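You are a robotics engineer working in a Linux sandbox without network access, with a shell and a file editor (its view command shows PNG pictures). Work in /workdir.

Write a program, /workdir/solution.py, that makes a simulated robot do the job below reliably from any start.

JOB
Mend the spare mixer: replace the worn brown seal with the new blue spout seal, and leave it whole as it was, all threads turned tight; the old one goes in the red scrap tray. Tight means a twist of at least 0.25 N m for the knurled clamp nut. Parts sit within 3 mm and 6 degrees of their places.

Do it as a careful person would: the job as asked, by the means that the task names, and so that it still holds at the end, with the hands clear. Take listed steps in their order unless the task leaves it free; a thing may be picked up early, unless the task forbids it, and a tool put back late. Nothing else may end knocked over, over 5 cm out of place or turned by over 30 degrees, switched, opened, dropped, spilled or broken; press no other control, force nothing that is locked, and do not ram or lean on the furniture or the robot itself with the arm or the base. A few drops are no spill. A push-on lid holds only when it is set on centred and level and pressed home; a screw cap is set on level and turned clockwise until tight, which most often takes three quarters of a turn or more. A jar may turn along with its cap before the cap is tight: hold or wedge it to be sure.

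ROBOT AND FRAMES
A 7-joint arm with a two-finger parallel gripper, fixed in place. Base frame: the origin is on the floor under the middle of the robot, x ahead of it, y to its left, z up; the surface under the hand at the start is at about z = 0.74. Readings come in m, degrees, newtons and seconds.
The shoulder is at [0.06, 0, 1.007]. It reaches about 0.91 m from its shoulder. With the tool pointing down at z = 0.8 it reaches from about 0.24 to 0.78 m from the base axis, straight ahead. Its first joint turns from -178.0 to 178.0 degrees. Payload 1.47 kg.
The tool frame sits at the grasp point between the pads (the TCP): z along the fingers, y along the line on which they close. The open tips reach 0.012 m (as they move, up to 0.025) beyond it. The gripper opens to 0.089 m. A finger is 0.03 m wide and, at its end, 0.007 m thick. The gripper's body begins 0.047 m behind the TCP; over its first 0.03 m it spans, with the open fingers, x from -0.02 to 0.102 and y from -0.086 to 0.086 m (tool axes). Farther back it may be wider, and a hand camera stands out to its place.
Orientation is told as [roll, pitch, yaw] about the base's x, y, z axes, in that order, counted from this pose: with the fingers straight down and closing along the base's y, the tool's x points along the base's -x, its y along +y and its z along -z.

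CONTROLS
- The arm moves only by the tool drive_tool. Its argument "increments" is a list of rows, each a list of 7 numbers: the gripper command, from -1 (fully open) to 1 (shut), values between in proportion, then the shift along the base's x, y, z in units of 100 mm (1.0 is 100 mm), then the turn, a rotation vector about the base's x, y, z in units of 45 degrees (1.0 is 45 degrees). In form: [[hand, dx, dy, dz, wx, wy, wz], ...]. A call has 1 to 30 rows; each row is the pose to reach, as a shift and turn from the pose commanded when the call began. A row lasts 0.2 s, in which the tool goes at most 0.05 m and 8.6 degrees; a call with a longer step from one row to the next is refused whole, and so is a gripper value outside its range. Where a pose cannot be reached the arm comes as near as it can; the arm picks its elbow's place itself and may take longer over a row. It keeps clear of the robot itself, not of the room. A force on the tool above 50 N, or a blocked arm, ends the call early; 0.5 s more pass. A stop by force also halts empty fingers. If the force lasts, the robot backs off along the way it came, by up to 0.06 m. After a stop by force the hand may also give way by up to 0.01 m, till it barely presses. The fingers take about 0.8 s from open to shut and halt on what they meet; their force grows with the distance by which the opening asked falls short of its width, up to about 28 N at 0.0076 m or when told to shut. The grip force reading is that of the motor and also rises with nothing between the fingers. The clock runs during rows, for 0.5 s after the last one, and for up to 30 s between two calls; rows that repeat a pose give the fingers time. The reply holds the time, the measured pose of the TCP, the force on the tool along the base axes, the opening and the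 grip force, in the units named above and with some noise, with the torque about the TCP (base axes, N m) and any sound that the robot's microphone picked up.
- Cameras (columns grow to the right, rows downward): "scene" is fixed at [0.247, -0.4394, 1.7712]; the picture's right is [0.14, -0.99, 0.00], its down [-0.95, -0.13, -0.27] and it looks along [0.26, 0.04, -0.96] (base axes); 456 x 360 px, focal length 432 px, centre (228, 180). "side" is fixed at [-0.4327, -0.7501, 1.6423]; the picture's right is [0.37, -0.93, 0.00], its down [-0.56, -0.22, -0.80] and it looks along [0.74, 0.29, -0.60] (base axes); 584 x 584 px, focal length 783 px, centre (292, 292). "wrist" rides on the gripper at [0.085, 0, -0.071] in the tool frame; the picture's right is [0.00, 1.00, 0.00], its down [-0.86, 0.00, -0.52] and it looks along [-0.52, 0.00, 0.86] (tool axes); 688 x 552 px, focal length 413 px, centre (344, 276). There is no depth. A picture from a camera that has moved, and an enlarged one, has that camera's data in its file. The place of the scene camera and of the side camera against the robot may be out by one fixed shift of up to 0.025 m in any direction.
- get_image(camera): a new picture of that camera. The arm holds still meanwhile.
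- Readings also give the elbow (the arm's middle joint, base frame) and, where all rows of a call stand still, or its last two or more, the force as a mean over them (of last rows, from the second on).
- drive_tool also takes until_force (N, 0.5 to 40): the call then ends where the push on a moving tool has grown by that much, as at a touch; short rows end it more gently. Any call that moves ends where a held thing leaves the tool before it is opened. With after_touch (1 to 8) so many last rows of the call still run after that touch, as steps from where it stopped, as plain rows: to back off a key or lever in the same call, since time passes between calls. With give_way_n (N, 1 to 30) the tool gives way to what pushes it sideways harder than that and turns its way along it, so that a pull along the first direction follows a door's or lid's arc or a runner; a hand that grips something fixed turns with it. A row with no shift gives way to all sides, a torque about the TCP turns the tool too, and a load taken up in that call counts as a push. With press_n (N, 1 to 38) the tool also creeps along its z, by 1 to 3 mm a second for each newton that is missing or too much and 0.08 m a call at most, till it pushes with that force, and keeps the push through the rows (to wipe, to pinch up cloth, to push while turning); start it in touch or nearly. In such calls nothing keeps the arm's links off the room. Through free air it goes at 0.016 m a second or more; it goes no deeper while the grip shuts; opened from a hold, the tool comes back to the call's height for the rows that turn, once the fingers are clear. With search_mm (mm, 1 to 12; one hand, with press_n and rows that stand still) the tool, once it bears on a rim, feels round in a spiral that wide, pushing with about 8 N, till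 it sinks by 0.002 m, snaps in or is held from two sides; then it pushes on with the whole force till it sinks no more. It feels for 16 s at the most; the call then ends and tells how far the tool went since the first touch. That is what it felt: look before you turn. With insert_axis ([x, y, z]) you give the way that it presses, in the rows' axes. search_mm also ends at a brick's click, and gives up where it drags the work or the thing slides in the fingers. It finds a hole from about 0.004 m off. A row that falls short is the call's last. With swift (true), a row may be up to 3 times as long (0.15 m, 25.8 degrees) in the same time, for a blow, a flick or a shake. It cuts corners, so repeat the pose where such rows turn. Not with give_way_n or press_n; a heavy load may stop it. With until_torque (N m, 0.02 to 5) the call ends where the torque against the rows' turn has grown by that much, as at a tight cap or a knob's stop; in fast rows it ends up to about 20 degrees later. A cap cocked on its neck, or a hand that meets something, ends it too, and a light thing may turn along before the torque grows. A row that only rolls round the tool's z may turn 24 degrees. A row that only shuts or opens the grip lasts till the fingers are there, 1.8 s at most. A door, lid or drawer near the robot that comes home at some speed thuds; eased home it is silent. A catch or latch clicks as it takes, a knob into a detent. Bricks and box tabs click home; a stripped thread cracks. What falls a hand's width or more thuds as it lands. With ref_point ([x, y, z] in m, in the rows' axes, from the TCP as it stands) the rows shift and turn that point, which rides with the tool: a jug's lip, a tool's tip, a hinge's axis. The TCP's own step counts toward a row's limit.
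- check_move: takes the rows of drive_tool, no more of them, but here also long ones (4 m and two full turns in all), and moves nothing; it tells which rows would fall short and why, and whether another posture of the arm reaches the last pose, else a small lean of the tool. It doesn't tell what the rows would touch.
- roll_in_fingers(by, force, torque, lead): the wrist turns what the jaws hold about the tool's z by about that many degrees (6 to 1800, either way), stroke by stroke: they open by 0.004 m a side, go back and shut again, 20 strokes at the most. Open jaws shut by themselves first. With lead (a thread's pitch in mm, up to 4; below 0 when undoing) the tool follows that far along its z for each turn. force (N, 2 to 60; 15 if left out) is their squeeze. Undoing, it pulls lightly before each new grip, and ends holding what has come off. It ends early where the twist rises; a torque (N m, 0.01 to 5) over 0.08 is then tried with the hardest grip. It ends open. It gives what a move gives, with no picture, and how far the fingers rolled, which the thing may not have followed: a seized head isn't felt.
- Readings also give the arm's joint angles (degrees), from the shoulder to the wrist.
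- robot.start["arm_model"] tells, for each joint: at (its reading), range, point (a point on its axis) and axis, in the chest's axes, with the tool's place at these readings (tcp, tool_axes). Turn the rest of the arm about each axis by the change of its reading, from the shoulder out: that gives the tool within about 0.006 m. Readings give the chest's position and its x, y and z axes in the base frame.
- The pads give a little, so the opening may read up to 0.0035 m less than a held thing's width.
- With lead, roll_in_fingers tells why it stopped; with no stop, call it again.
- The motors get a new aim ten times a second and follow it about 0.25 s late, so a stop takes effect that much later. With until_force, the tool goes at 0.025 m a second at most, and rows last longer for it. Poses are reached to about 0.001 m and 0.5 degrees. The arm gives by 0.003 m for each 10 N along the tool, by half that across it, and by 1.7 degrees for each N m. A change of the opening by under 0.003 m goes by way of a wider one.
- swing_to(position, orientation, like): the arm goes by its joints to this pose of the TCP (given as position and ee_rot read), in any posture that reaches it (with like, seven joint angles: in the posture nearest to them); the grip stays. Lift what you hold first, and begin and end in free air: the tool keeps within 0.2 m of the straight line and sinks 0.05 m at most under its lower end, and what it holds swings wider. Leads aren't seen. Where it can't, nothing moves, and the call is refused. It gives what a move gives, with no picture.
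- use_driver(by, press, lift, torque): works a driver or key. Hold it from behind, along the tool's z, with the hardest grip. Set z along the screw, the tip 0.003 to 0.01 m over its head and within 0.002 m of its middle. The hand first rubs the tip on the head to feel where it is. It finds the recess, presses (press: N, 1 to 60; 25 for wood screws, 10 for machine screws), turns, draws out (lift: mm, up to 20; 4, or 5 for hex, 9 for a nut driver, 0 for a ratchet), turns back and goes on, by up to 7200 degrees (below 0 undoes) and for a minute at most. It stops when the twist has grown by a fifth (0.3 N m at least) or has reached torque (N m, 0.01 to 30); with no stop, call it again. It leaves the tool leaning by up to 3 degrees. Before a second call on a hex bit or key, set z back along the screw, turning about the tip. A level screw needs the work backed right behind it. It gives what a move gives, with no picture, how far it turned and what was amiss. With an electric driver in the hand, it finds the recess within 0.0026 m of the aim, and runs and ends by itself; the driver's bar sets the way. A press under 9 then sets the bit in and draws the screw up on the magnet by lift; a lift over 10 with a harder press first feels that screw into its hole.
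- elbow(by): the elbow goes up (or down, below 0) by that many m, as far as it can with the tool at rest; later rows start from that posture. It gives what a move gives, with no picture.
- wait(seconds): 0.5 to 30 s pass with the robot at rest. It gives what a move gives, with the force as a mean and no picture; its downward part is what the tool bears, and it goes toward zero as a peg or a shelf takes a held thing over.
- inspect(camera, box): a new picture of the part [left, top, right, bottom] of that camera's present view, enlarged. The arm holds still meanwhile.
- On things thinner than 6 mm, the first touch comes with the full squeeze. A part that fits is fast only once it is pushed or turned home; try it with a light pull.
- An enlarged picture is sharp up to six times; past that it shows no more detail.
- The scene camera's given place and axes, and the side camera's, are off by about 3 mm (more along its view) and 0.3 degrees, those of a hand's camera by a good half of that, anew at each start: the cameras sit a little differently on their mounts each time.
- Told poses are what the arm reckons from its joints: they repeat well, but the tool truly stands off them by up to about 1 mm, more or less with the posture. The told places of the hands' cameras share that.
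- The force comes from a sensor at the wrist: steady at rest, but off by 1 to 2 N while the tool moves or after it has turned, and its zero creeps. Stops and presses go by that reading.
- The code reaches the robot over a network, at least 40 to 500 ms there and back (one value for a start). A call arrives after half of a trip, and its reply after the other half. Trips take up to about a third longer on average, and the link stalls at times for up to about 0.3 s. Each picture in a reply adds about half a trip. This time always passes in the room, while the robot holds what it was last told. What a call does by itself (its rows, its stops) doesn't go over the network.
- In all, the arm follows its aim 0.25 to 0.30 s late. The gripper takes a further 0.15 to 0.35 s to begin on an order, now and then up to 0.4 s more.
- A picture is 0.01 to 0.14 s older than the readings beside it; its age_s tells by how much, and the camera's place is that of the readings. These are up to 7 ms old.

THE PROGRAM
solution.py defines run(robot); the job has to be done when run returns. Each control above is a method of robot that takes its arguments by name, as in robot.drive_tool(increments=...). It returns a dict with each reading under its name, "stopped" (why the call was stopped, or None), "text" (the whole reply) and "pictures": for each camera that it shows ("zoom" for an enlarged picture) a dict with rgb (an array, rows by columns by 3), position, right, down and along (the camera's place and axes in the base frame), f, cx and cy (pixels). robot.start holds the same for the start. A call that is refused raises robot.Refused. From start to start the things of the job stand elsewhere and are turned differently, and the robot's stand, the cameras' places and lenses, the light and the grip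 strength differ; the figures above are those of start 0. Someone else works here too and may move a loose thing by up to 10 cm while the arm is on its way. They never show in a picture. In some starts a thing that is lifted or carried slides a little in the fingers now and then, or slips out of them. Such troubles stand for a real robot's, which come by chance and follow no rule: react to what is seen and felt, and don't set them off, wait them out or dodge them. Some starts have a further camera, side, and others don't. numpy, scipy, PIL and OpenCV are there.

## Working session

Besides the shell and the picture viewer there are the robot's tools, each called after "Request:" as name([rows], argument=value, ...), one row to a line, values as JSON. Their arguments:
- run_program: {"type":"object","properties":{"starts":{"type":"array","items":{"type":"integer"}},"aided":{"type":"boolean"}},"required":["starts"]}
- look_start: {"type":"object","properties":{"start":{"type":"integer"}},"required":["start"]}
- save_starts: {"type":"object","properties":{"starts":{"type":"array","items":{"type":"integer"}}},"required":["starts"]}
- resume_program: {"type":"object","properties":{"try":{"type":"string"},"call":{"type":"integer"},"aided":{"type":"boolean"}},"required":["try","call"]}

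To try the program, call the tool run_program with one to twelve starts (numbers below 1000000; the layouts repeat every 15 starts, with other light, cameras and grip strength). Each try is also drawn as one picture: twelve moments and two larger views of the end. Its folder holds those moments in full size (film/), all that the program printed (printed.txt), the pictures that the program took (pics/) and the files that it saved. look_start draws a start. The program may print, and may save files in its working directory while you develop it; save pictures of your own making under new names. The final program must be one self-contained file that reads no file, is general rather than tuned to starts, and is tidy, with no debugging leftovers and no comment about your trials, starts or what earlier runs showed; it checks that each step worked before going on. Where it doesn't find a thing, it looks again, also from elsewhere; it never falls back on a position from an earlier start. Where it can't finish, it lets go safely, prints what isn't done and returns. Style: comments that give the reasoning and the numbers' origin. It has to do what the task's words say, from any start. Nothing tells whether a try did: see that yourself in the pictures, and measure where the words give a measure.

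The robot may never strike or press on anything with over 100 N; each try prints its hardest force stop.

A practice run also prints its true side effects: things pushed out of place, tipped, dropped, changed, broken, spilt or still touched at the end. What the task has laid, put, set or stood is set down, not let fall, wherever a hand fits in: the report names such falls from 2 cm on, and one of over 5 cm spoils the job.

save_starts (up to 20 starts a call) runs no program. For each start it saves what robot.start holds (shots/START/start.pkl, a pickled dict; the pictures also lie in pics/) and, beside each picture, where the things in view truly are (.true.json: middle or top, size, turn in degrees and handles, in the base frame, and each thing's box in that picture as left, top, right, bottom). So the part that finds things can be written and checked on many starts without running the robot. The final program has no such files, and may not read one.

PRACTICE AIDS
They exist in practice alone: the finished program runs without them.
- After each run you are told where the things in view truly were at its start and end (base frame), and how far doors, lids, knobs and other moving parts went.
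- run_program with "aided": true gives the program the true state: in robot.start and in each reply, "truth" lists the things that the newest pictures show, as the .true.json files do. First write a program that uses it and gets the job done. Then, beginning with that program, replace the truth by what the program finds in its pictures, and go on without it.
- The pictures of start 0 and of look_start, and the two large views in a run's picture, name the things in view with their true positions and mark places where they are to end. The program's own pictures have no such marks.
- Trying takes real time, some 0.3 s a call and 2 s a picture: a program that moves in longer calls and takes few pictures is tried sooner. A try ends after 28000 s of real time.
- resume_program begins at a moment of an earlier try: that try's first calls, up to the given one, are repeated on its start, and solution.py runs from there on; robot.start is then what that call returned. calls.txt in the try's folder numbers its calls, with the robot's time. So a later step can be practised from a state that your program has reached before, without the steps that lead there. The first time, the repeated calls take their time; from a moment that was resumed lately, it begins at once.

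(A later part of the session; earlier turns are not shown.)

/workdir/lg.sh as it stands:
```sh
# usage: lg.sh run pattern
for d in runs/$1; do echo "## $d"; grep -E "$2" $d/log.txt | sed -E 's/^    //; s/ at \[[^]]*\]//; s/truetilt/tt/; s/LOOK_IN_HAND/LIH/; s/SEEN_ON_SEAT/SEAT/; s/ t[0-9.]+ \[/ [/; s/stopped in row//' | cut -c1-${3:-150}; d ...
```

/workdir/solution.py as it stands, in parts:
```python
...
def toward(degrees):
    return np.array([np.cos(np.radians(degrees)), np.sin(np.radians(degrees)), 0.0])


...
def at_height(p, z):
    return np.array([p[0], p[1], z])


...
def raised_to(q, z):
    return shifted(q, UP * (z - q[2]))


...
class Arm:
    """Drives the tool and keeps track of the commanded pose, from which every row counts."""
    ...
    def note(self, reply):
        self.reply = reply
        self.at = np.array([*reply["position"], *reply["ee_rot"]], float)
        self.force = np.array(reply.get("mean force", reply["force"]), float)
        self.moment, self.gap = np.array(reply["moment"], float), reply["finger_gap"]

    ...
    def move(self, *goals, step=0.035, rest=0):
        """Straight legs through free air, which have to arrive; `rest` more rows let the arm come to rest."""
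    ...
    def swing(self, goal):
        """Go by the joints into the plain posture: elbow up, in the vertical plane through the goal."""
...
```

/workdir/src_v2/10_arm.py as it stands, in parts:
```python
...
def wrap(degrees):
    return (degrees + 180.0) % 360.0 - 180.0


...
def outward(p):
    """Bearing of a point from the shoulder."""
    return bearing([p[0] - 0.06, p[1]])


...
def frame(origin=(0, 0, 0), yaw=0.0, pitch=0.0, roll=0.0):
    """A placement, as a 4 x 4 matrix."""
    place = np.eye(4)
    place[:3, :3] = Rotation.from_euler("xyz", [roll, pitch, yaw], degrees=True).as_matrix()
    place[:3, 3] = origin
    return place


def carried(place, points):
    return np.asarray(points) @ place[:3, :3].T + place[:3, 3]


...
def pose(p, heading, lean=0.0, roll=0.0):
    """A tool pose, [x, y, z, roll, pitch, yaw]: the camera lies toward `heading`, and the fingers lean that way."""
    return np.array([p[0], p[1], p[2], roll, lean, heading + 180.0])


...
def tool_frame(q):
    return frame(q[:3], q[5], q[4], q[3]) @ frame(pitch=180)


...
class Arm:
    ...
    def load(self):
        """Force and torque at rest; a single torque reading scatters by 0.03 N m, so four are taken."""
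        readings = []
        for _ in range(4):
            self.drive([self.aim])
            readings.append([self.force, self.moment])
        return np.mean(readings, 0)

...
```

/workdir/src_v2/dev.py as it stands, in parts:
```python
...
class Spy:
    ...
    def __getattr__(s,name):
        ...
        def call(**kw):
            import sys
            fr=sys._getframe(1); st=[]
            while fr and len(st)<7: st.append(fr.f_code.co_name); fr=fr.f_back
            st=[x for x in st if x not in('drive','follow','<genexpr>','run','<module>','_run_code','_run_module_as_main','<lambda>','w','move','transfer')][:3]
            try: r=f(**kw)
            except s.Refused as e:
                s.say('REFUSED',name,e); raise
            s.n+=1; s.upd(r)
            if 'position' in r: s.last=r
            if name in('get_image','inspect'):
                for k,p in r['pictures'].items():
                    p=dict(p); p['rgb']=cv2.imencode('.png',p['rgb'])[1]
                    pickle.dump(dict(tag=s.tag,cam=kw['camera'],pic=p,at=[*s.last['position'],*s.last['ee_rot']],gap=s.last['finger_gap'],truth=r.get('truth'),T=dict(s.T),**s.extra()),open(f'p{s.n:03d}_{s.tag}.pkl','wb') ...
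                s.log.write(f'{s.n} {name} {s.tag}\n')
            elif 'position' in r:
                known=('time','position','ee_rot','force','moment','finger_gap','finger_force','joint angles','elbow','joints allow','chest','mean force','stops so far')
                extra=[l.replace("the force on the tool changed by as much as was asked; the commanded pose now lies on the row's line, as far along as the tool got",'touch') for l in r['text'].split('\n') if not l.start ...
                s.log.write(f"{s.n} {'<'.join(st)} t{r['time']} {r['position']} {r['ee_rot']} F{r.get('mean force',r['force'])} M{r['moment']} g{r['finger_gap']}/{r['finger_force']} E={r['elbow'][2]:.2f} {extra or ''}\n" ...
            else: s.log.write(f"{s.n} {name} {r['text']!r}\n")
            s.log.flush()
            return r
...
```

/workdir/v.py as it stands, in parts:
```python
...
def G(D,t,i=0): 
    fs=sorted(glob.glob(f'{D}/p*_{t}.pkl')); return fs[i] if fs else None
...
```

Request:
run_program(starts=[0,2,3,4,6,7,8,10], aided=true)

```text
start 0: the program ran to its end; ended at 1060 s after 459 calls; force stops 0; side effects: none; picture: runs/024_start0/film.png
truly, at the start (base frame, m): blue spout seal middle [0.691, -0.237, 0.759], turned -161.0 degrees; swivel spout middle [0.474, -0.474, 0.847], turned -45.0 degrees; slide ring middle [0.523, -0.425, 0.86], turned -45.0 degrees; knurled clamp nut middle [0.523, -0.424, 0.874], turned -45.0 degrees; dome cover middle [0.523, -0.424, 0.88], turned -45.0 degrees; mixer handle middle [0.5, -0.448, 0.911], turned -45.0 degrees; worn brown seal middle [0.523, -0.424, 0.813], turned -45.0 degrees; mixer scrap top [0.403, -0.679, 0.744], turned -135.0 degrees
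truly, at the end (base frame, m): blue spout seal middle [0.567, -0.205, 0.743], turned 63.0 degrees; swivel spout middle [0.323, -0.551, 0.764], turned -45.0 degrees; slide ring middle [0.578, -0.296, 0.742], turned -46.0 degrees; mixer cartridge middle [0.523, -0.425, 0.876], turned -37.0 degrees; knurled clamp nut middle [0.481, -0.292, 0.751], turned 81.0 degrees; dome cover middle [0.389, -0.384, 0.752], turned -65.0 degrees; mixer handle middle [0.278, -0.45, 0.757], turned -45.0 degrees; worn brown seal middle [0.406, -0.685, 0.747], turned -67.0 degrees; mixer scrap top [0.403, -0.679, 0.744], turned -135.0 degrees
handle: dropped on purpose
dome cover: dropped on purpose
clamp nut: dropped on purpose
slide ring: dropped on purpose
blue seal: dropped on purpose
blue seal: it lies out of reach
blue seal: it lies out of reach
blue seal: it lies out of reach
blue seal: it lies out of reach
blue seal: it lies out of reach
blue seal: it lies out of reach
blue seal: it lies out of reach
blue seal: it lies out of reach
blue seal: it lies out of reach
blue seal: it lies out of reach
blue seal: it lies out of reach
blue seal: it lies out of reach
Could not fit the blue seal: it failed time after time.
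Not done: fit the blue seal, fit the spout, fit the slide ring, fit the clamp nut, straighten the spout, measure the stem, fit the dome cover, fit the handle.

start 2: the program ran to its end; ended at 463 s after 406 calls; force stops 0; side effects: none; picture: runs/024_start2/film.png
truly, at the start (base frame, m): blue spout seal middle [0.636, 0.338, 0.759], turned -121.0 degrees; swivel spout middle [0.67, 0.05, 0.847], turned 0.0 degrees; slide ring middle [0.67, 0.12, 0.86], turned 0.0 degrees; knurled clamp nut middle [0.67, 0.12, 0.874], turned 0.0 degrees; dome cover middle [0.67, 0.12, 0.88], turned 0.0 degrees; mixer handle middle [0.67, 0.087, 0.911], turned 0.0 degrees; worn brown seal middle [0.67, 0.12, 0.813], turned 0.0 degrees; mixer scrap top [0.765, -0.145, 0.744], turned -90.0 degrees
truly, at the end (base frame, m): blue spout seal middle [0.636, 0.338, 0.759], turned -121.0 degrees; swivel spout middle [0.67, 0.05, 0.846], turned 0.0 degrees; slide ring middle [0.67, 0.119, 0.86], turned 0.0 degrees; mixer cartridge middle [0.67, 0.12, 0.876], turned 0.0 degrees; knurled clamp nut middle [0.545, 0.053, 0.751], turned 125.0 degrees; dome cover middle [0.534, 0.15, 0.752], turned 0.0 degrees; mixer handle middle [0.514, -0.07, 0.757], turned 0.0 degrees; worn brown seal middle [0.67, 0.12, 0.813], turned 0.0 degrees; mixer scrap top [0.765, -0.145, 0.744], turned -90.0 degrees; red scrap tray middle [0.765, -0.145, 0.751], turned -90.0 degrees
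dome cover: dropped on purpose
clamp nut: dropped on purpose
clamp nut: there is no way to set it down
clamp nut: there is no way to set it down
clamp nut: there is no way to set it down
clamp nut: there is no way to set it down
clamp nut: there is no way to set it down
clamp nut: there is no way to set it down
clamp nut: there is no way to set it down
clamp nut: there is no way to set it down
clamp nut: there is no way to set it down
clamp nut: there is no way to set it down
clamp nut: there is no way to set it down
clamp nut: there is no way to set it down
clamp nut: there is no way to set it down
Could not take off the clamp nut: it failed time after time.
Not done: take off the clamp nut, take off the slide ring, take off the spout, measure the post, scrap the brown seal, fit the blue seal, fit the spout, fit the slide ring, fit the clamp nut, straighten the spout, measure the stem, fit the dome cover, fit the handle.

start 3: the program ran to its end; ended at 1770 s after 597 calls; force stops 0; side effects: mixer scrap was pushed out of place; mixer old seal was dropped, not set down; picture: runs/024_start3/film.png
truly, at the start (base frame, m): blue spout seal middle [0.345, 0.595, 0.759], turned -11.0 degrees; swivel spout middle [0.509, 0.438, 0.847], turned 45.0 degrees; slide ring middle [0.46, 0.488, 0.86], turned 45.0 degrees; knurled clamp nut middle [0.46, 0.488, 0.874], turned 45.0 degrees; dome cover middle [0.46, 0.488, 0.88], turned 45.0 degrees; mixer handle middle [0.483, 0.465, 0.911], turned 45.0 degrees; worn brown seal middle [0.46, 0.488, 0.813], turned 45.0 degrees; mixer scrap top [0.714, 0.368, 0.744], turned -45.0 degrees
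truly, at the end (base frame, m): blue spout seal middle [0.46, 0.484, 0.871], turned -32.0 degrees; swivel spout middle [0.59, 0.286, 0.764], turned 45.0 degrees; slide ring middle [0.311, 0.493, 0.742], turned 45.0 degrees; mixer cartridge middle [0.46, 0.488, 0.876], turned 45.0 degrees; knurled clamp nut middle [0.424, 0.348, 0.751], turned 167.0 degrees; dome cover middle [0.342, 0.403, 0.752], turned 40.0 degrees; mixer handle middle [0.484, 0.243, 0.757], turned 45.0 degrees; worn brown seal middle [0.475, 0.15, 0.756], turned 52.0 degrees; mixer scrap top [0.513, 0.135, 0.744], turned -70.0 degrees; mixer leaflet middle [0.7, 0.71, 0.873], turned -42.0 degrees; mixer parts board middle [0.315, 0.685, 0.762], turned -11.0 degrees
dome cover: dropped on purpose
brown seal: dropped on purpose
brown seal: something was in the way under it
brown seal: something was in the way under it
brown seal: something was in the way under it
brown seal: something was in the way under it
brown seal: something was in the way under it
brown seal: something was in the way under it
brown seal: something was in the way under it
brown seal: something was in the way under it
brown seal: something was in the way under it
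brown seal: something was in the way under it
brown seal: something was in the way under it
brown seal: something was in the way under it
brown seal: something was in the way under it
Could not scrap the brown seal: it failed time after time.
blue seal: dropped on purpose
blue seal: the blue seal was not found
blue seal: the blue seal was not found
blue seal: the blue seal was not found
blue seal: the blue seal was not found
blue seal: the blue seal was not found
blue seal: the blue seal was not found
blue seal: the blue seal was not found
blue seal: the blue seal was not found
blue seal: the blue seal was not found
blue seal: the blue seal was not found
blue seal: the blue seal was not found
blue seal: the blue seal was not found
blue seal: the blue seal was not found
Could not fit the blue seal: it failed time after time.
Not done: scrap the brown seal, fit the blue seal, fit the spout, fit the slide ring, fit the clamp nut, straighten the spout, measure the stem, fit the dome cover, fit the handle.

start 4: the program ran to its end; ended at 700 s after 191 calls; force stops 0; side effects: none; picture: runs/024_start4/film.png
truly, at the start (base frame, m): blue spout seal middle [0.176, 0.66, 0.759], turned -12.0 degrees; swivel spout middle [0.368, 0.509, 0.847], turned 45.0 degrees; slide ring middle [0.319, 0.558, 0.86], turned 45.0 degrees; dome cover middle [0.318, 0.559, 0.88], turned 45.0 degrees; mixer handle middle [0.342, 0.535, 0.911], turned 45.0 degrees; worn brown seal middle [0.318, 0.559, 0.813], turned 45.0 degrees; mixer scrap top [0.573, 0.438, 0.744], turned -45.0 degrees
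truly, at the end (base frame, m): blue spout seal middle [0.176, 0.66, 0.759], turned -12.0 degrees; swivel spout middle [0.368, 0.509, 0.847], turned 45.0 degrees; slide ring middle [0.319, 0.558, 0.86], turned 45.0 degrees; mixer cartridge middle [0.318, 0.559, 0.876], turned 45.0 degrees; dome cover middle [0.318, 0.559, 0.88], turned 45.0 degrees; mixer handle middle [0.278, 0.371, 0.757], turned 62.0 degrees; worn brown seal middle [0.318, 0.559, 0.813], turned 45.0 degrees; mixer scrap top [0.573, 0.438, 0.744], turned -45.0 degrees
handle: dropped on purpose
handle: it lies out of reach
handle: it lies out of reach
handle: it lies out of reach
handle: it lies out of reach
handle: it lies out of reach
handle: it lies out of reach
handle: it lies out of reach
handle: it lies out of reach
handle: it lies out of reach
handle: it lies out of reach
handle: it lies out of reach
handle: it lies out of reach
handle: it lies out of reach
Could not take off the handle: it failed time after time.
Not done: take off the handle, take off the dome cover, take off the clamp nut, take off the slide ring, take off the spout, measure the post, scrap the brown seal, fit the blue seal, fit the spout, fit the slide ring, fit the clamp nut, straighten the spout, measure the stem, fit the dome cover, fit the handle.

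start 6: the program ran to its end; ended at 2140 s after 657 calls; force stops 0; side effects: mixer old seal was dropped, not set down; picture: runs/024_start6/film.png
truly, at the start (base frame, m): blue spout seal middle [0.604, 0.617, 0.759], turned -88.0 degrees; swivel spout middle [0.57, 0.35, 0.847], turned 0.0 degrees; slide ring middle [0.57, 0.42, 0.86], turned 0.0 degrees; knurled clamp nut middle [0.57, 0.42, 0.874], turned 0.0 degrees; dome cover middle [0.57, 0.42, 0.88], turned 0.0 degrees; mixer handle middle [0.57, 0.387, 0.911], turned 0.0 degrees; worn brown seal middle [0.57, 0.42, 0.813], turned 0.0 degrees; mixer scrap top [0.609, 0.275, 0.744], turned -140.0 degrees
truly, at the end (base frame, m): blue spout seal middle [0.57, 0.42, 0.813], turned -93.0 degrees; swivel spout middle [0.571, 0.35, 0.846], turned 1.0 degrees; slide ring middle [0.571, 0.42, 0.86], turned 1.0 degrees; mixer cartridge middle [0.57, 0.42, 0.876], turned 0.0 degrees; knurled clamp nut middle [0.353, 0.424, 0.764], turned -29.0 degrees; dome cover middle [0.409, 0.63, 0.752], turned -47.0 degrees; mixer handle middle [0.347, 0.292, 0.757], turned 0.0 degrees; worn brown seal middle [0.625, 0.276, 0.747], turned 173.0 degrees; mixer scrap top [0.619, 0.272, 0.744], turned -139.0 degrees; red scrap tray middle [0.619, 0.272, 0.751], turned -139.0 degrees
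handle: dropped on purpose
handle: it slipped out of the fingers
dome cover: dropped on purpose
clamp nut: dropped on purpose
spout: dropped on purpose
brown seal: dropped on purpose
brown seal: it slipped out of the fingers
spout: dropped on purpose
clamp nut: dropped on purpose
clamp nut: a pose was out of reach
clamp nut: a pose was out of reach
clamp nut: a pose was out of reach
clamp nut: a pose was out of reach
clamp nut: a pose was out of reach
clamp nut: a pose was out of reach
clamp nut: a pose was out of reach
clamp nut: a pose was out of reach
clamp nut: a pose was out of reach
clamp nut: a pose was out of reach
clamp nut: a pose was out of reach
clamp nut: a pose was out of reach
Could not fit the clamp nut: it failed time after time.
Not done: fit the clamp nut, straighten the spout, measure the stem, fit the dome cover, fit the handle.

start 7: the program ran to its end; ended at 1656 s after 597 calls; force stops 0; side effects: none; picture: runs/024_start7/film.png
truly, at the start (base frame, m): blue spout seal middle [0.218, 0.591, 0.759], turned -13.0 degrees; swivel spout middle [0.439, 0.509, 0.847], turned 45.0 degrees; slide ring middle [0.389, 0.558, 0.86], turned 45.0 degrees; dome cover middle [0.389, 0.559, 0.88], turned 45.0 degrees; mixer handle middle [0.412, 0.535, 0.911], turned 45.0 degrees; worn brown seal middle [0.389, 0.559, 0.813], turned 45.0 degrees; mixer scrap top [0.518, 0.463, 0.744], turned 74.0 degrees
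truly, at the end (base frame, m): blue spout seal middle [0.217, 0.591, 0.759], turned -18.0 degrees; swivel spout middle [0.326, 0.431, 0.764], turned 45.0 degrees; slide ring middle [0.543, 0.329, 0.742], turned 35.0 degrees; mixer cartridge middle [0.389, 0.559, 0.876], turned 45.0 degrees; knurled clamp nut middle [0.45, 0.328, 0.751], turned -144.0 degrees; dome cover middle [0.528, 0.238, 0.752], turned 23.0 degrees; mixer handle middle [0.271, 0.359, 0.757], turned 45.0 degrees; worn brown seal middle [0.521, 0.466, 0.747], turned 31.0 degrees; mixer scrap top [0.519, 0.463, 0.744], turned 74.0 degrees; red scrap tray middle [0.519, 0.463, 0.751], turned 74.0 degrees; mixer leaflet middle [0.567, 0.838, 0.873], turned -27.0 degrees; mixer parts board middle [0.189, 0.682, 0.762], turned -13.0 degrees
dome cover: dropped on purpose
clamp nut: dropped on purpose
blue seal: dropped on purpose
blue seal: the blue seal was not found
blue seal: the blue seal was not found
blue seal: the blue seal was not found
blue seal: the blue seal was not found
blue seal: the blue seal was not found
blue seal: the blue seal was not found
blue seal: the blue seal was not found
blue seal: the blue seal was not found
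blue seal: the blue seal was not found
blue seal: the blue seal was not found
blue seal: the blue seal was not found
blue seal: the blue seal was not found
blue seal: the blue seal was not found
Could not fit the blue seal: it failed time after time.
Not done: fit the blue seal, fit the spout, fit the slide ring, fit the clamp nut, straighten the spout, measure the stem, fit the dome cover, fit the handle.

start 8: the program ran to its end; ended at 1257 s after 361 calls; force stops 0; side effects: none; picture: runs/024_start8/film.png
truly, at the start (base frame, m): blue spout seal middle [0.703, -0.092, 0.759], turned -109.0 degrees; swivel spout middle [0.58, -0.297, 0.847], turned -45.0 degrees; slide ring middle [0.629, -0.248, 0.86], turned -45.0 degrees; knurled clamp nut middle [0.629, -0.248, 0.874], turned -45.0 degrees; dome cover middle [0.629, -0.248, 0.88], turned -45.0 degrees; mixer handle middle [0.606, -0.271, 0.911], turned -45.0 degrees; worn brown seal middle [0.629, -0.248, 0.813], turned -45.0 degrees; mixer scrap top [0.509, -0.502, 0.744], turned -135.0 degrees
truly, at the end (base frame, m): blue spout seal middle [0.703, -0.092, 0.759], turned -109.0 degrees; swivel spout middle [0.58, -0.297, 0.847], turned -45.0 degrees; slide ring middle [0.629, -0.248, 0.86], turned -45.0 degrees; mixer cartridge middle [0.629, -0.248, 0.876], turned -45.0 degrees; knurled clamp nut middle [0.629, -0.248, 0.874], turned -45.0 degrees; dome cover middle [0.407, -0.255, 0.752], turned 123.0 degrees; mixer handle middle [0.472, -0.1, 0.757], turned -45.0 degrees; worn brown seal middle [0.629, -0.248, 0.813], turned -45.0 degrees; mixer scrap top [0.509, -0.502, 0.744], turned -135.0 degrees; mixer leaflet middle [0.826, -0.5, 0.873], turned -139.0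 degrees; red scrap tray middle [0.509, -0.502, 0.751], turned -135.0 degrees; mixer parts board middle [0.796, -0.074, 0.762], turned -109.0 degrees
dome cover: dropped on purpose
clamp nut: a pose was out of reach
clamp nut: the clamp nut was not found
clamp nut: the clamp nut was not found
clamp nut: the clamp nut was not found
clamp nut: the clamp nut was not found
clamp nut: the clamp nut was not found
clamp nut: the clamp nut was not found
clamp nut: the clamp nut was not found
clamp nut: the clamp nut was not found
clamp nut: the clamp nut was not found
clamp nut: the clamp nut was not found
clamp nut: the clamp nut was not found
clamp nut: the clamp nut was not found
clamp nut: the clamp nut was not found
Could not take off the clamp nut: it failed time after time.
Not done: take off the clamp nut, take off the slide ring, take off the spout, measure the post, scrap the brown seal, fit the blue seal, fit the spout, fit the slide ring, fit the clamp nut, straighten the spout, measure the stem, fit the dome cover, fit the handle.

start 10: the program ran to its end; ended at 1574 s after 513 calls; force stops 0; side effects: none; picture: runs/024_start10/film.png
truly, at the start (base frame, m): blue spout seal middle [0.578, 0.425, 0.759], turned -114.0 degrees; swivel spout middle [0.62, 0.1, 0.847], turned 0.0 degrees; slide ring middle [0.62, 0.17, 0.86], turned 0.0 degrees; dome cover middle [0.62, 0.17, 0.88], turned 0.0 degrees; mixer handle middle [0.62, 0.137, 0.911], turned 0.0 degrees; worn brown seal middle [0.62, 0.17, 0.813], turned 0.0 degrees; mixer scrap top [0.696, 0.026, 0.744], turned -81.0 degrees
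truly, at the end (base frame, m): blue spout seal middle [0.578, 0.425, 0.759], turned -114.0 degrees; swivel spout middle [0.435, 0.052, 0.759], turned -108.0 degrees; slide ring middle [0.567, 0.299, 0.742], turned 0.0 degrees; mixer cartridge middle [0.62, 0.17, 0.876], turned -1.0 degrees; knurled clamp nut middle [0.495, 0.237, 0.751], turned 103.0 degrees; dome cover middle [0.495, 0.105, 0.752], turned 0.0 degrees; mixer handle middle [0.47, -0.022, 0.757], turned 8.0 degrees; worn brown seal middle [0.62, 0.17, 0.813], turned 0.0 degrees; mixer scrap top [0.696, 0.026, 0.744], turned -81.0 degrees
handle: dropped on purpose
clamp nut: dropped on purpose
spout: dropped on purpose
spout: a pose was out of reach
spout: something was in the way under it
spout: something was in the way under it
spout: something was in the way under it
spout: something was in the way under it
spout: something was in the way under it
spout: something was in the way under it
spout: something was in the way under it
spout: something was in the way under it
spout: there is no room on the bench for the spout
spout: there is no room on the bench for the spout
spout: there is no room on the bench for the spout
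Could not take off the spout: it failed time after time.
Not done: take off the spout, measure the post, scrap the brown seal, fit the blue seal, fit the spout, fit the slide ring, fit the clamp nut, straighten the spout, measure the stem, fit the dome cover, fit the handle.
```

```bash
cd /workdir && cat > ctx.sh <<'E'
# usage: ctx.sh run pattern before after [width]: the log round the first match
grep -v 'load<' runs/$1/log.txt | grep -m1 -B$3 -A$4 -E "$2" | sed -E 's/^    //; s/ M\[[^]]*\]//; s/ t[0-9.]+ \[/ [/; s/stopped in row//; s/truetilt/tt/' | awk '{k=$2} k=="check_move"&&p==k{n++;if(n>1)next} k!=p{n=0} {p=k;print}' | cut -c1-${5:-200}
E
sh ctx.sh 024_start0 'lies out of reach' 14 2 260; echo; sh ctx.sh 024_start4 'lies out of reach' 30 2 260; echo;  sh ctx.sh 024_start2 'no way to set' 18 2 260
```

```text
367 check_move 'every row is in reach'
368 go<set_down<park [0.5664,-0.2053,0.8378] [-0.1,0.1,155.3] F[0.22,-0.16,-0.09] g0.0497/26.8 E=1.17 
369 inspect lookinhand-blue
LOOK_IN_HAND blue seal d [12.6 0.3 0.6] tip [40.4 -0.6] tilt 0.5 yaw 5.3 ERR [-0.9 -0.4 0.5] tt 1 yaw 63.0 sc 0.82
370 check_move 'every row is in reach'
371 go<set_down<park [0.5666,-0.2054,0.8335] [-0.6,-0.1,155.3] F[0.06,0.01,-0.04] g0.0497/27.5 E=1.17 
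372 feel<set_down<park [0.5664,-0.2053,0.7631] [-0.5,-0.1,155.3] F[-0.3,-0.2,0.2] g0.0497/27.5 E=1.14 [' 26: touch']
373 grip<let_go<set_down [0.5664,-0.2053,0.7631] [-0.5,-0.1,155.3] F[0.02,-0.08,-0.17] g0.0616/0.1 E=1.14 
374 let_go<set_down<park [0.5663,-0.2058,0.8032] [-0.5,-0.1,155.2] F[0.2,0.1,-0.1] g0.0616/0.1 E=1.16 
SET_DOWN blue seal tool [-0.5 -0.1 155.2] uv [-18.5 -12.3] miss 0 sc 0.82
375 go<go_to_look<look_down [0.5333,-0.1923,0.8653] [0.2,31.1,158.0] F[-0.13,0.15,0.14] g0.0884/0.1 E=1.23 
376 get_image find-blue
SEARCH blue seal at [0.5667, -0.2053, 0.7386] tilt 0.0 yaw 90.0 ERR [-0.3 -0.3 -1.4] tt 0 yaw 63.0 all 0:0.84 sc 0.84
  ! choose_hold scores []
PRINT blue seal: it lies out of reach
377 recover [0.5333,-0.1923,0.8653] [0.2,31.1,158.0] F[0.06,-0.07,0.02] g0.0884/0.1 E=1.23 
378 grip<recover [0.5333,-0.1923,0.8653] [0.2,31.1,158.0] F[0.12,-0.14,0.0] g0.0884/0.1 E=1.23 

22 feel<set_down<park [0.3191,0.336,0.8009] [0.3,-0.2,-44.8] F[-0.11,-0.04,-0.02] g0.0312/0.0 E=1.29 
  ! set_down scores [0.74 0.74]
PRINT handle: dropped on purpose
23 recover [0.3191,0.336,0.8009] [0.3,-0.2,-44.8] F[-0.24,-0.08,0.09] g0.0312/0.0 E=1.29 
24 grip<recover [0.3191,0.336,0.8009] [0.3,-0.2,-44.8] F[-0.11,-0.14,0.05] g0.0562/0.0 E=1.29 
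25 recover [0.3187,0.3361,0.8308] [0.3,-0.2,-44.8] F[0.0,-0.1,0.2] g0.0562/0.1 E=1.30 
26 recover [0.3189,0.3361,0.9804] [0.4,-0.2,-44.8] F[-0.1,-0.5,0.0] g0.0562/0.1 E=1.30 
27 go<go_to_look<seek_nearby [0.1909,0.3274,1.0849] [0.3,30.9,-111.4] F[0.31,-0.85,0.15] g0.0889/0.1 E=1.20 
28 get_image find-handle
SEARCH handle at [0.3174, 0.3349, 0.7403] tilt 0.4 yaw 51.9 ERR [-1.6 -0.5 0.1] tt 0 yaw 52.0 all 0:0.41 169:0.40 6:0.38 12:0.38 9:0.37 sc 0.41
29 go<go_to_look<look_down [0.301,0.3018,0.8651] [-0.1,31.1,-128.8] F[1.3,-0.81,0.2] g0.0889/0.0 E=1.29 
30 get_image find-handle
SEARCH handle at [0.3177, 0.335, 0.7376] tilt 2.5 yaw 52.0 ERR [-0.7 0.1 -2.8] tt 0 yaw 52.0 all 3:0.51 173:0.47 91:0.37 sc 0.51
31 go<go_to_look<look_aslant [0.3242,0.3306,0.8408] [-0.1,0.0,111.6] F[0.51,-0.77,0.1] g0.0889/0.0 E=1.22 
32 inspect lookaslant-handle
LOOK_ASLANT handle None true ([0.278, 0.371, 0.757], 0) best 0.00 sc 0.02
33 go<go_to_look<look_down [0.3366,0.2556,0.8654] [0.1,31.0,-137.4] F[0.52,-0.81,0.23] g0.0889/0.1 E=1.30 
34 get_image find-handle
SEARCH handle None true ([0.278, 0.371, 0.757], 0) all  sc 0.18
35 go<go_to_look<seek_nearby [0.4161,0.463,1.1048] [0.2,30.9,-127.2] F[0.51,-0.77,-0.03] g0.0889/0.0 E=1.30 
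36 get_image find-handle
SEARCH handle at [0.2484, 0.3861, 0.7404] tilt 0.6 yaw 62.2 ERR [-0.6 -0.3 0.7] tt 0 yaw 62.0 all 1:0.42 172:0.37 2:0.34 3:0.31 sc 0.42
37 go<go_to_look<look_down [0.2383,0.3506,0.8651] [0.0,31.2,-117.3] F[0.39,-1.0,-0.11] g0.0889/0.0 E=1.30 
38 get_image find-handle
SEARCH handle at [0.2473, 0.3872, 0.738] tilt 2.2 yaw 62.1 ERR [-0.9 0.9 -3.1] tt 0 yaw 62.0 all 2:0.50 175:0.39 90:0.37 sc 0.50
39 go<go_to_look<look_aslant [0.2543,0.3834,0.8405] [-0.1,0.0,122.9] F[0.26,-0.99,-0.12] g0.0889/0.1 E=1.30 
40 inspect lookaslant-handle
LOOK_ASLANT handle at [0.2472, 0.3865, 0.7382] tilt 2.7 yaw 61.7 ERR [-1.4 0.5 -1.7] tt 0 yaw 62.0 best 0.64 sc 0.71
41 check_move "would fall short: row 5, 6 (row 5: the arm would meet the robot's body; short by 0.0 m and 59.0 degrees; another posture of the arm reaches the last pose)"
  ! choose_hold scores []
PRINT handle: it lies out of reach
42 recover [0.2543,0.3834,0.8405] [-0.1,0.0,122.9] F[0.18,-1.25,-0.26] g0.0889/0.1 E=1.30 
43 grip<recover [0.2543,0.3834,0.8405] [-0.1,0.0,122.9] F[0.1,-1.12,-0.36] g0.0889/0.0 E=1.30 

125 check_move 'would fall short: row 5, 6 (row 5: joint 7 at its end (1 is at the shoulder); short by 0.003 m and 43.0 degrees; another posture of the arm reaches the last pose)'
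126 check_move 'would fall short: row 5, 6, 7 (row 5: joint 7 at its end (1 is at the shoulder); short by 0.003 m and 77.0 degrees; another posture of the arm reaches the last pose)'
  ! set_down scores []
PRINT clamp nut: there is no way to set it down
142 recover [0.546,0.055,0.7854] [0.3,0.2,60.0] F[0.18,-0.18,-1.08] g0.048/24.1 E=1.26 
143 lift<recover [0.5461,0.055,0.7951] [0.3,0.2,60.0] F[-0.1,0.1,-1.2] g0.048/24.0 E=1.26 
```

```bash
cd /workdir && sed -n '38,42p' runs/024_start4/calls.txt | cut -c1-300; python3 -c "
import pickle
s=pickle.load(open('shots/2/start.pkl','rb'))
print(s.keys()); print(s['arm_model']); print(s['text'])
"; grep -h 'check_move' runs/024_start4/log.txt | cut -c1-200 | head -5; sh ctx.sh 024_start8 'out of reach' 8 3 330;  sh ctx.sh 024_start6 'out of reach' 8 3 330; sh ctx.sh 024_start10 'out of reach' 8 3 330
```

```text
38 143.8 s get_image
39 156.7 s drive_tool
40 156.9 s inspect
41 158.4 s check_move
42 159.9 s drive_tool
dict_keys(['stopped', 'text', 'time', 'position', 'ee_rot', 'force', 'moment', 'finger_gap', 'finger_force', 'joint angles', 'elbow', 'chest position', 'chest axes', 'pictures', 'arm_model'])
{'at': [-36.16, -10.46, -3.03, 98.45, -0.6, 91.83, 140.77], 'range': [[-175.0, 175.0], [-116.0, 118.0], [-175.0, 175.0], [-3.0, 181.0], [-175.0, 175.0], [-95.0, 178.0], [-175.0, 175.0]], 'point': [[0.06, 0.0, 0.0], [0.06, 0.0, 0.0], [0.0171, 0.0314, 0.2881], [0.057, -0.0013, 0.2976], [0.3199, -0.2163, 0.387], [0.3199, -0.2163, 0.387], [0.379, -0.2645, 0.2902]], 'axis': [[0.0, 0.0, 1.0], [0.5901, 0.8073, 0.0], [-0.1466, 0.1071, 0.9834], [0.6312, 0.7756, 0.0096], [0.7749, -0.6311, 0.0348], [0.6315, 0.7754, -0.0009], [0.0016, -0.0024, -1.0]], 'slides': [False, False, False, False, False, False, False], 'tcp': [0.3792, -0.2649, 0.1404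], 'tool_axes': [[-1.0, -0.0012, -0.0016], [-0.0012, 1.0, -0.0024], [0.0016, -0.0024, -1.0]]}
time: 0.0
position: [0.3794, -0.2646, 1.1475]
ee_rot: [-0.1, -0.1, 0.1]
force: [0.0, 0.0, 0.0]
moment: [0.0, 0.0, 0.0]
finger_gap: 0.0888
finger_force: 0.2
joint angles: [-36.2, -10.5, -3.0, 98.5, -0.6, 91.8, 140.8]
elbow: [0.0568, -0.0011, 1.3049]
chest position: [0.0001, -0.0001, 1.0068]
chest axes: [[1.0, 0.0004, 0.0], [-0.0004, 1.0, 0.0], [0.0, 0.0, 1.0]]
15 check_move 'every row is in reach'
18 check_move 'every row is in reach'
41 check_move "would fall short: row 5, 6 (row 5: the arm would meet the robot's body; short by 0.0 m and 59.0 degrees; another posture of the arm reaches the last pose)"
53 check_move "would fall short: row 5, 6 (row 5: the arm would meet the robot's body; short by 0.0 m and 59.0 degrees; another posture of the arm reaches the last pose)"
65 check_move "would fall short: row 5, 6 (row 5: the arm would meet the robot's body; short by 0.0 m and 59.0 degrees; another posture of the arm reaches the last pose)"
118 check_move 'would fall short: row 1, 2, 3 (row 1: joint 6, 7 at its end (1 is at the shoulder); short by 0.001 m and 19.0 degrees; another posture of the arm reaches the last pose)'
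119 check_move 'every row is in reach'
120 go<set_down<park [0.407,-0.2552,0.8344] [0.2,-4.5,-170.1] F[0.03,-0.09,-0.08] g0.0548/21.3 E=1.11 
121 feel<set_down<park [0.4073,-0.2546,0.7681] [0.1,-4.5,-170.1] F[-0.2,0.1,0.2] g0.0548/21.0 E=1.08 [' 25: touch']
122 grip<let_go<set_down [0.4074,-0.2548,0.7681] [0.1,-4.5,-170.2] F[0.0,0.06,0.02] g0.0668/0.1 E=1.08 
123 let_go<set_down<park [0.4069,-0.2549,0.8083] [0.2,-4.4,-170.2] F[0.2,-0.1,-0.1] g0.0668/0.0 E=1.10 
SET_DOWN dome cover tool [0.2 -4.4 -170.2] uv [16.3 -15.2] miss 0 sc 0.47
===== clamp nut park
124 go<reach_for<pick [0.439,-0.2528,0.8528] [0.3,-3.7,-165.1] F[-0.1,0.1,0.0] g0.064/0.1 E=1.07 ['out of reach,approached as far as the arm can: row 3 (row 3: joint 6,7 at its end (1 is at the shoulder); short by 0.026 m and 4.0 degrees)']
PRINT clamp nut: a pose was out of reach
125 recover [0.4389,-0.253,0.8529] [0.3,-3.7,-165.1] F[-0.18,0.18,-0.09] g0.064/0.0 E=1.07 
126 grip<recover [0.4389,-0.253,0.8529] [0.3,-3.7,-165.1] F[-0.15,0.14,-0.14] g0.064/0.0 E=1.07 
106 let_go<set_down<park [0.3191,0.3003,0.8089] [-0.3,55.2,-122.1] F[0.0,0.1,-0.2] g0.0516/0.0 E=1.30 
SET_DOWN handle tool [-0.3 55.2 -122.1] uv [11.9 -25.1] miss 95 sc 0.61
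107 go<go_to_look<seek_nearby [0.3285,0.3295,1.0845] [0.1,31.4,-128.7] F[-0.71,-0.02,-0.37] g0.0888/0.0 E=1.30 
108 get_image find-handle
SEARCH handle at [0.3468, 0.2963, 0.7603] tilt 96.2 yaw 57.9 ERR [1.4 -0.7 -0.2] tt 90 yaw 149.0 all 96:0.50 88:0.39 97:0.35 85:0.33 89:0.31 sc 0.50
109 go<go_to_look<look_down [0.3357,0.2758,0.8644] [0.1,31.2,-135.0] F[-0.25,0.23,-0.86] g0.0888/0.0 E=1.30 
110 get_image find-handle
SEARCH handle at [0.3461, 0.2974, 0.7613] tilt 91.7 yaw 59.4 ERR [0.6 1.5 0.4] tt 90 yaw 149.0 all 92:0.50 sc 0.50
111 go<go_to_look<look_aslant [0.3473,0.2879,0.8572] [0.0,16.5,-78.8] F[-0.8,-0.3,0.0] g0.0888/0.1 E=0.99 ['out of reach,approached as far as the arm can: row 12 (row 12: joint 6,7 at its end (1 is at the shoulder); short by 0.003 m and 7.0 degrees)']
  ! look_aslant scores []
112 go<go_to_look<look_down [0.3811,0.2575,0.8653] [0.0,30.9,-141.3] F[-0.57,0.29,-0.92] g0.0888/0.0 E=1.12 
113 get_image find-handle
412 go<go_to_look<look_down [0.5615,-0.064,0.8651] [0.0,31.0,173.1] F[-0.32,-0.14,-0.2] g0.0888/0.1 E=1.29 
413 get_image find-spout
SEARCH spout at [0.586, -0.1509, 0.7677] tilt 96.6 yaw 197.7 ERR [-1.4 0.0 1.9] tt 92 yaw 83.0 all 97:0.53 90:0.44 sc 0.53
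414 go<go_to_look<look_aslant [0.5954,-0.0767,0.8516] [-0.1,0.1,85.0] F[0.06,0.32,-0.13] g0.0888/0.2 E=1.24 
415 inspect lookaslant-spout
LOOK_ASLANT spout at [0.5857, -0.1512, 0.771] tilt 96.8 yaw 197.8 ERR [-1.6 -0.8 0.9] tt 92 yaw 83.0 best 0.51 sc 0.50
416 check_move 'every row is in reach'
CHOOSE_HOLD spout plain False tool [35.0 7.6 92.0] miss 15 sc 0.00
417 go<reach_for<pick [0.6395,-0.0845,0.8667] [29.9,6.7,91.1] F[0.2,0.3,0.0] g0.0372/0.0 E=1.07 ['out of reach,approached as far as the arm can: row 8 (row 8: the arm is stretched; short by 0.008 m and 5.0 degrees)']
PRINT spout: a pose was out of reach
418 recover [0.6394,-0.0845,0.8667] [29.9,6.7,91.1] F[0.15,0.31,-0.1] g0.0372/0.1 E=1.07 
419 grip<recover [0.6394,-0.0845,0.8667] [29.9,6.7,91.1] F[0.1,0.3,-0.15] g0.0372/0.0 E=1.07 
```

```bash
cd /workdir && cat > ik.py <<'E'
from v import *
M=pickle.load(open('shots/2/start.pkl','rb'))['arm_model']
def fk(j):
    T=np.eye(4); pts=[]
    for a,p,x,q in zip(M['at'],M['point'],M['axis'],j):
        pts.append(carried(T,p)+[0,0,1.007])
        R=np.eye(4); R[:3,:3]=Rotation.from_rotvec(np.radians(q-a)*np.array(x)).as_matrix(); R[:3,3]=p-R[:3,:3]@p; T=T@R
    E=np.eye(4); E[:3,:3]=np.array(M['tool_axes']).T; E[:3,3]=M['tcp']
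    return frame([0,0,1.007])@T@E,np.array(pts)
from scipy.optimize import least_squares
def ik(q,j0=None):
    s=outward(q); j0=[s,20,90,0,70-q[4],wrap(s+180-q[5])] if j0 is None else np.delete(j0,2); G=tool_frame(q)
    def r(j):
        T=fk(np.insert(j,2,0))[0]; return np.r_[(T-G)[:3,3]*300,Rotation.from_matrix(T[:3,:3]@G[:3,:3].T).as_rotvec(degrees=True)]
    o=least_squares(r,j0); return np.insert(o.x,2,0),np.linalg.norm(o.fun)
if __name__=='__main__':
  for z in (0.77,0.865,0.96,1.08):
    for lean in (-30,0,31,45):
        print(z,lean,' | '.join('%.2f %s%s'%(r,np.round(x[0][[1,3,5]]).astype(int),'' if x[1]<.1 else 'X') for r in (0.33,0.42,0.52,0.62,0.70) for x in [ik(pose([0.06+r,0,z],0,lean))]))
E
python3 ik.py; sh ctx.sh 024_start3 'DROP brown' 2 14; sh lg.sh 024_start3 'SEARCH (scrap|blue)|DROP blue' | head -12;  sh ctx.sh 024_start7 'DROP blue' 1 0; sh lg.sh 024_start7 '(SEARCH|ASLANT) blue' | head -8
```

```text
0.77 -30 0.33 [ 18 130  62] | 0.42 [ 31 108  71] | 0.52 [49 77 84] | 0.62 [ 78  23 105]X | 0.70 [78 23 93]X
0.77 0 0.33 [ -1 158  23] | 0.42 [ 12 139  28] | 0.52 [ 26 117  37] | 0.62 [43 89 48] | 0.70 [62 55 64]
0.77 31 0.33 [  8 177 -36] | 0.42 [ 14 161 -27] | 0.52 [ 24 142 -16] | 0.62 [ 35 120  -5] | 0.70 [45 99  5]
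0.77 45 0.33 [ 32 177 -74] | 0.42 [ 28 164 -56] | 0.52 [ 32 146 -42] | 0.62 [ 39 125 -30] | 0.70 [ 48 106 -19]
0.865 -30 0.33 [  6 127  77] | 0.42 [ 22 105  83] | 0.52 [42 73 95] | 0.62 [ 70  23 112]X | 0.70 [ 70  23 100]X
0.865 0 0.33 [-18 154  45] | 0.42 [ -1 136  45] | 0.52 [ 16 114  50] | 0.62 [35 86 60] | 0.70 [56 49 75]
0.865 31 0.33 [-33 180   2] | 0.42 [-10 162  -3] | 0.52 [  7 143   0] | 0.62 [ 22 121   7] | 0.70 [ 34 100  15]
0.865 45 0.33 [-21 187 -31] | 0.42 [ -3 170 -32] | 0.52 [ 11 150 -26] | 0.62 [ 24 129 -18] | 0.70 [ 34 110  -9]
0.96 -30 0.33 [ -1 118  93] | 0.42 [16 97 97] | 0.52 [ 39  61 109] | 0.62 [ 62  23 117]X | 0.70 [ 62  23 104]X
0.96 0 0.33 [-27 144  63] | 0.42 [ -9 128  61] | 0.52 [ 10 106  64] | 0.62 [30 77 73] | 0.70 [62 23 94]X
0.96 31 0.33 [-53 171  31] | 0.42 [-27 157  19] | 0.52 [ -6 138  17] | 0.62 [ 12 117  21] | 0.70 [26 96 27]
0.96 45 0.33 [-61 183  13] | 0.42 [-28 167  -4] | 0.52 [ -6 148  -7] | 0.62 [ 11 128  -3] | 0.70 [ 24 109   3]
1.08 -30 0.33 [ -3 101 112] | 0.42 [ 16  77 117] | 0.52 [ 50  23 135]X | 0.62 [ 51  23 120]X | 0.70 [ 53  23 108]X
1.08 0 0.33 [-29 125  83] | 0.42 [-11 111  81] | 0.52 [ 8 88 83] | 0.62 [35 50 95] | 0.70 [52 23 97]X
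1.08 31 0.33 [-55 152  52] | 0.42 [-34 141  42] | 0.52 [-14 125  38] | 0.62 [  5 104  39] | 0.70 [22 82 45]
1.08 45 0.33 [-67 165  37] | 0.42 [-41 154  22] | 0.52 [-19 138  16] | 0.62 [  0 119  16] | 0.70 [ 15 100  20]
142 lift<pick [0.4568,0.4834,0.9463] [0.2,45.0,-129.3] F[0.1,0.2,0.2] g0.0491/21.9 E=1.27 
143 go<go_to_look<look_down [0.6361,0.3515,0.9358] [-0.2,43.4,-148.5] F[-0.4,0.1,0.0] g0.0491/22.3 E=1.25 
DROP brown seal [0.222 0.033 0.17 ] [0 0]
144 go<go_to_look<look_down [0.6355,0.3507,0.9358] [-0.1,43.4,-148.5] F[-0.14,0.08,-0.04] g0.07/0.0 E=1.25 ['heard: thud']
145 go<go_to_look<look_down [0.6355,0.3507,0.9358] [-0.1,43.4,-148.5] F[-0.13,0.05,-0.01] g0.0412/0.3 E=1.25 
  ! find scores []
PRINT brown seal: dropped on purpose
146 recover [0.6355,0.3507,0.9358] [-0.1,43.4,-148.5] F[-0.12,0.02,-0.07] g0.0412/0.0 E=1.25 
147 grip<recover [0.6355,0.3507,0.9358] [-0.1,43.4,-148.5] F[-0.08,0.02,-0.06] g0.0661/0.0 E=1.25 
148 recover [0.6356,0.3512,0.9658] [-0.1,43.4,-148.5] F[-0.3,0.1,-0.2] g0.0661/0.1 E=1.25 
149 recover [0.635,0.3515,0.9796] [-0.2,43.4,-148.5] F[-0.1,0.3,-0.2] g0.0661/0.1 E=1.26 
150 go<go_to_look<seek_nearby [0.3215,0.2639,1.0841] [0.0,31.1,-134.4] F[-0.51,-0.29,-0.25] g0.0887/0.1 E=1.23 
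151 get_image find-brown
SEARCH brown seal None true ([0.669, 0.362, 0.757], 26) all  sc 0.75
152 go<go_to_look<seek_nearby [0.4752,0.4099,1.105] [0.2,31.0,-135.4] F[0.08,0.19,0.09] g0.0887/0.0 E=1.30 
153 get_image find-brown
SEARCH brown seal at [0.6714, 0.3587, 0.7488] tilt 25.7 yaw 118.8 ERR [3.4 -2.5 -5.5] tt 26 yaw 59.0 all 26:0.59 29:0.57 46:0.44 23:0.43 4:0.39 sc 0.74
## runs/024_start3
SEARCH blue seal tilt 0.0 yaw 90.0 ERR [1.8 -1.1 -0.7] tt 0 yaw -11.0 all 0:0.68 0:0.66 sc 0.68
SEARCH scrap tray tilt 0.0 yaw 134.7 ERR [1.7 -5.0 -2.8] tt 0 yaw -45.0 all 0:0.66 sc 0.68
SEARCH scrap tray None true ([0.705, 0.323, 0.843], 23) all  sc 0.34
SEARCH scrap tray tilt 0.0 yaw 133.7 ERR [33.5 81.9 -309.9] tt 12 yaw -46.0 all 0:0.29 0:0.26 sc 0.74
SEARCH scrap tray tilt 0.0 yaw 134.4 ERR [12.8 36.6 -89.0] tt 11 yaw -45.0 all 0:0.39 sc 0.69
SEARCH scrap tray tilt 0.0 yaw 133.2 ERR [-6.1 15.3 -101.4] tt 9 yaw -46.0 all 0:0.44 sc 0.44
SEARCH scrap tray tilt 0.0 yaw 135.7 ERR [-100.7 -56.5 -329.6] tt 11 yaw -45.0 all 0:0.28 0:0.27 0:0.26 0:0.25 sc 0.68
SEARCH scrap tray tilt 0.0 yaw 133.8 ERR [15.8 40.8 -89.8] tt 11 yaw -45.0 all 0:0.40 sc 0.59
SEARCH scrap tray tilt 0.0 yaw 131.0 ERR [19.7 38.3 -91.7] tt 11 yaw -50.0 all 0:0.39 0:0.36 sc 0.48
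SEARCH blue seal tilt 0.0 yaw 90.0 ERR [0.9 -0.4 -0.5] tt 0 yaw -11.0 all 0:0.63 0:0.36 sc 0.63
DROP blue seal [-0.   -0.    0.18] [0 0]
242 go<put_on [0.2145,0.5868,0.8289] [-0.1,44.9,-120.1] F[-0.1,-0.5,0.0] g0.0488/27.4 E=1.20 
DROP blue seal [-0.144 -0.098  0.065] [0 0]
## runs/024_start7
SEARCH blue seal tilt 0.0 yaw 90.0 ERR [-2.5 -1.0 -0.9] tt 0 yaw -13.0 all 0:0.72 0:0.68 sc 0.72
SEARCH blue seal tilt 0.0 yaw 90.0 ERR [-0.1 0.3 -0.7] tt 0 yaw -13.0 all 0:0.63 0:0.36 sc 0.63
SEARCH blue seal tilt 3.2 yaw 90.0 ERR [-1.1 9.4 -14.5] tt 0 yaw -18.0 all 3:0.65 0:0.63 54:0.61 38:0.58 21:0.57 sc 0.78
SEARCH blue seal tilt 1.2 yaw 90.0 ERR [0.3 0.2 -1.2] tt 0 yaw -18.0 all 1:0.62 12:0.58 10:0.57 12:0.57 12:0.57 sc 0.62
SEARCH blue seal tilt 4.7 yaw 90.1 ERR [-5.2 2.9 -14.1] tt 0 yaw -18.0 all 5:0.75 1:0.73 39:0.72 15:0.69 15:0.69 sc 0.75
SEARCH blue seal tilt 1.3 yaw 90.0 ERR [0.1 0.4 -1.5] tt 0 yaw -18.0 all 1:0.62 11:0.58 10:0.57 12:0.57 4:0.56 sc 0.62
SEARCH blue seal tilt 4.0 yaw 90.1 ERR [14.6 -4.5 20.8] tt 0 yaw -18.0 all 4:0.65 sc 0.82
```

```bash
cd /workdir && sed -i "s/ E={r\['elbow'\]\[2\]:.2f} / J{[round(x) for x in r['joint angles'][1:]]} /" src/dev.py && cat > src/t1.py <<'E'
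def run(robot):
    a=Arm(robot); B=42
    J=lambda:str([round(x) for x in a.reply['joint angles']]).replace(' ','')
    def mv(q):
        try: a.move(q,rest=1); return J()
        except Trouble as e: return 'X'+J()
    for r in (0.36,0.48,0.62):
        P=[0.06,0,0.80]+r*toward(B)
        def reset():
            mv(raised_to(a.aim,1.0)); a.swing(pose([0.06,0,1.1]+0.45*toward(B),B)); a.move(pose(at_height(P,0.95),B),pose(P,B))
        a.swing(pose([0.06,0,1.1]+0.45*toward(B),B)); reset()
        print('r',r,'yaw',' '.join(f'{t}:{mv(pose(P,B+t))}' for t in (0,100,130,150,170,0)))
        a.note(robot.elbow(by=0.3)); print(' elbow',J(),np.round(a.at-a.aim,4)[:3])
        for lean in (30,45):
          for t in (15,40,90):
            mv(pose(P,B+t)); s=mv(pose(P,B+t,lean))+' back '+mv(pose(P,B+t))
            mv(pose(P,B)); s+=' |via out '+mv(pose(P,B,lean))+mv(pose(P,B+t,lean))+' direct back '+mv(pose(P,B))
            a.note(robot.elbow(by=0.3)); print(' lean',lean,t,s,'el',J())
            if abs(a.reply['joint angles'][4])>40: reset()
E
cat src/[0-9]*.py src/t1.py > solution.py
```

```text
(no output)
```

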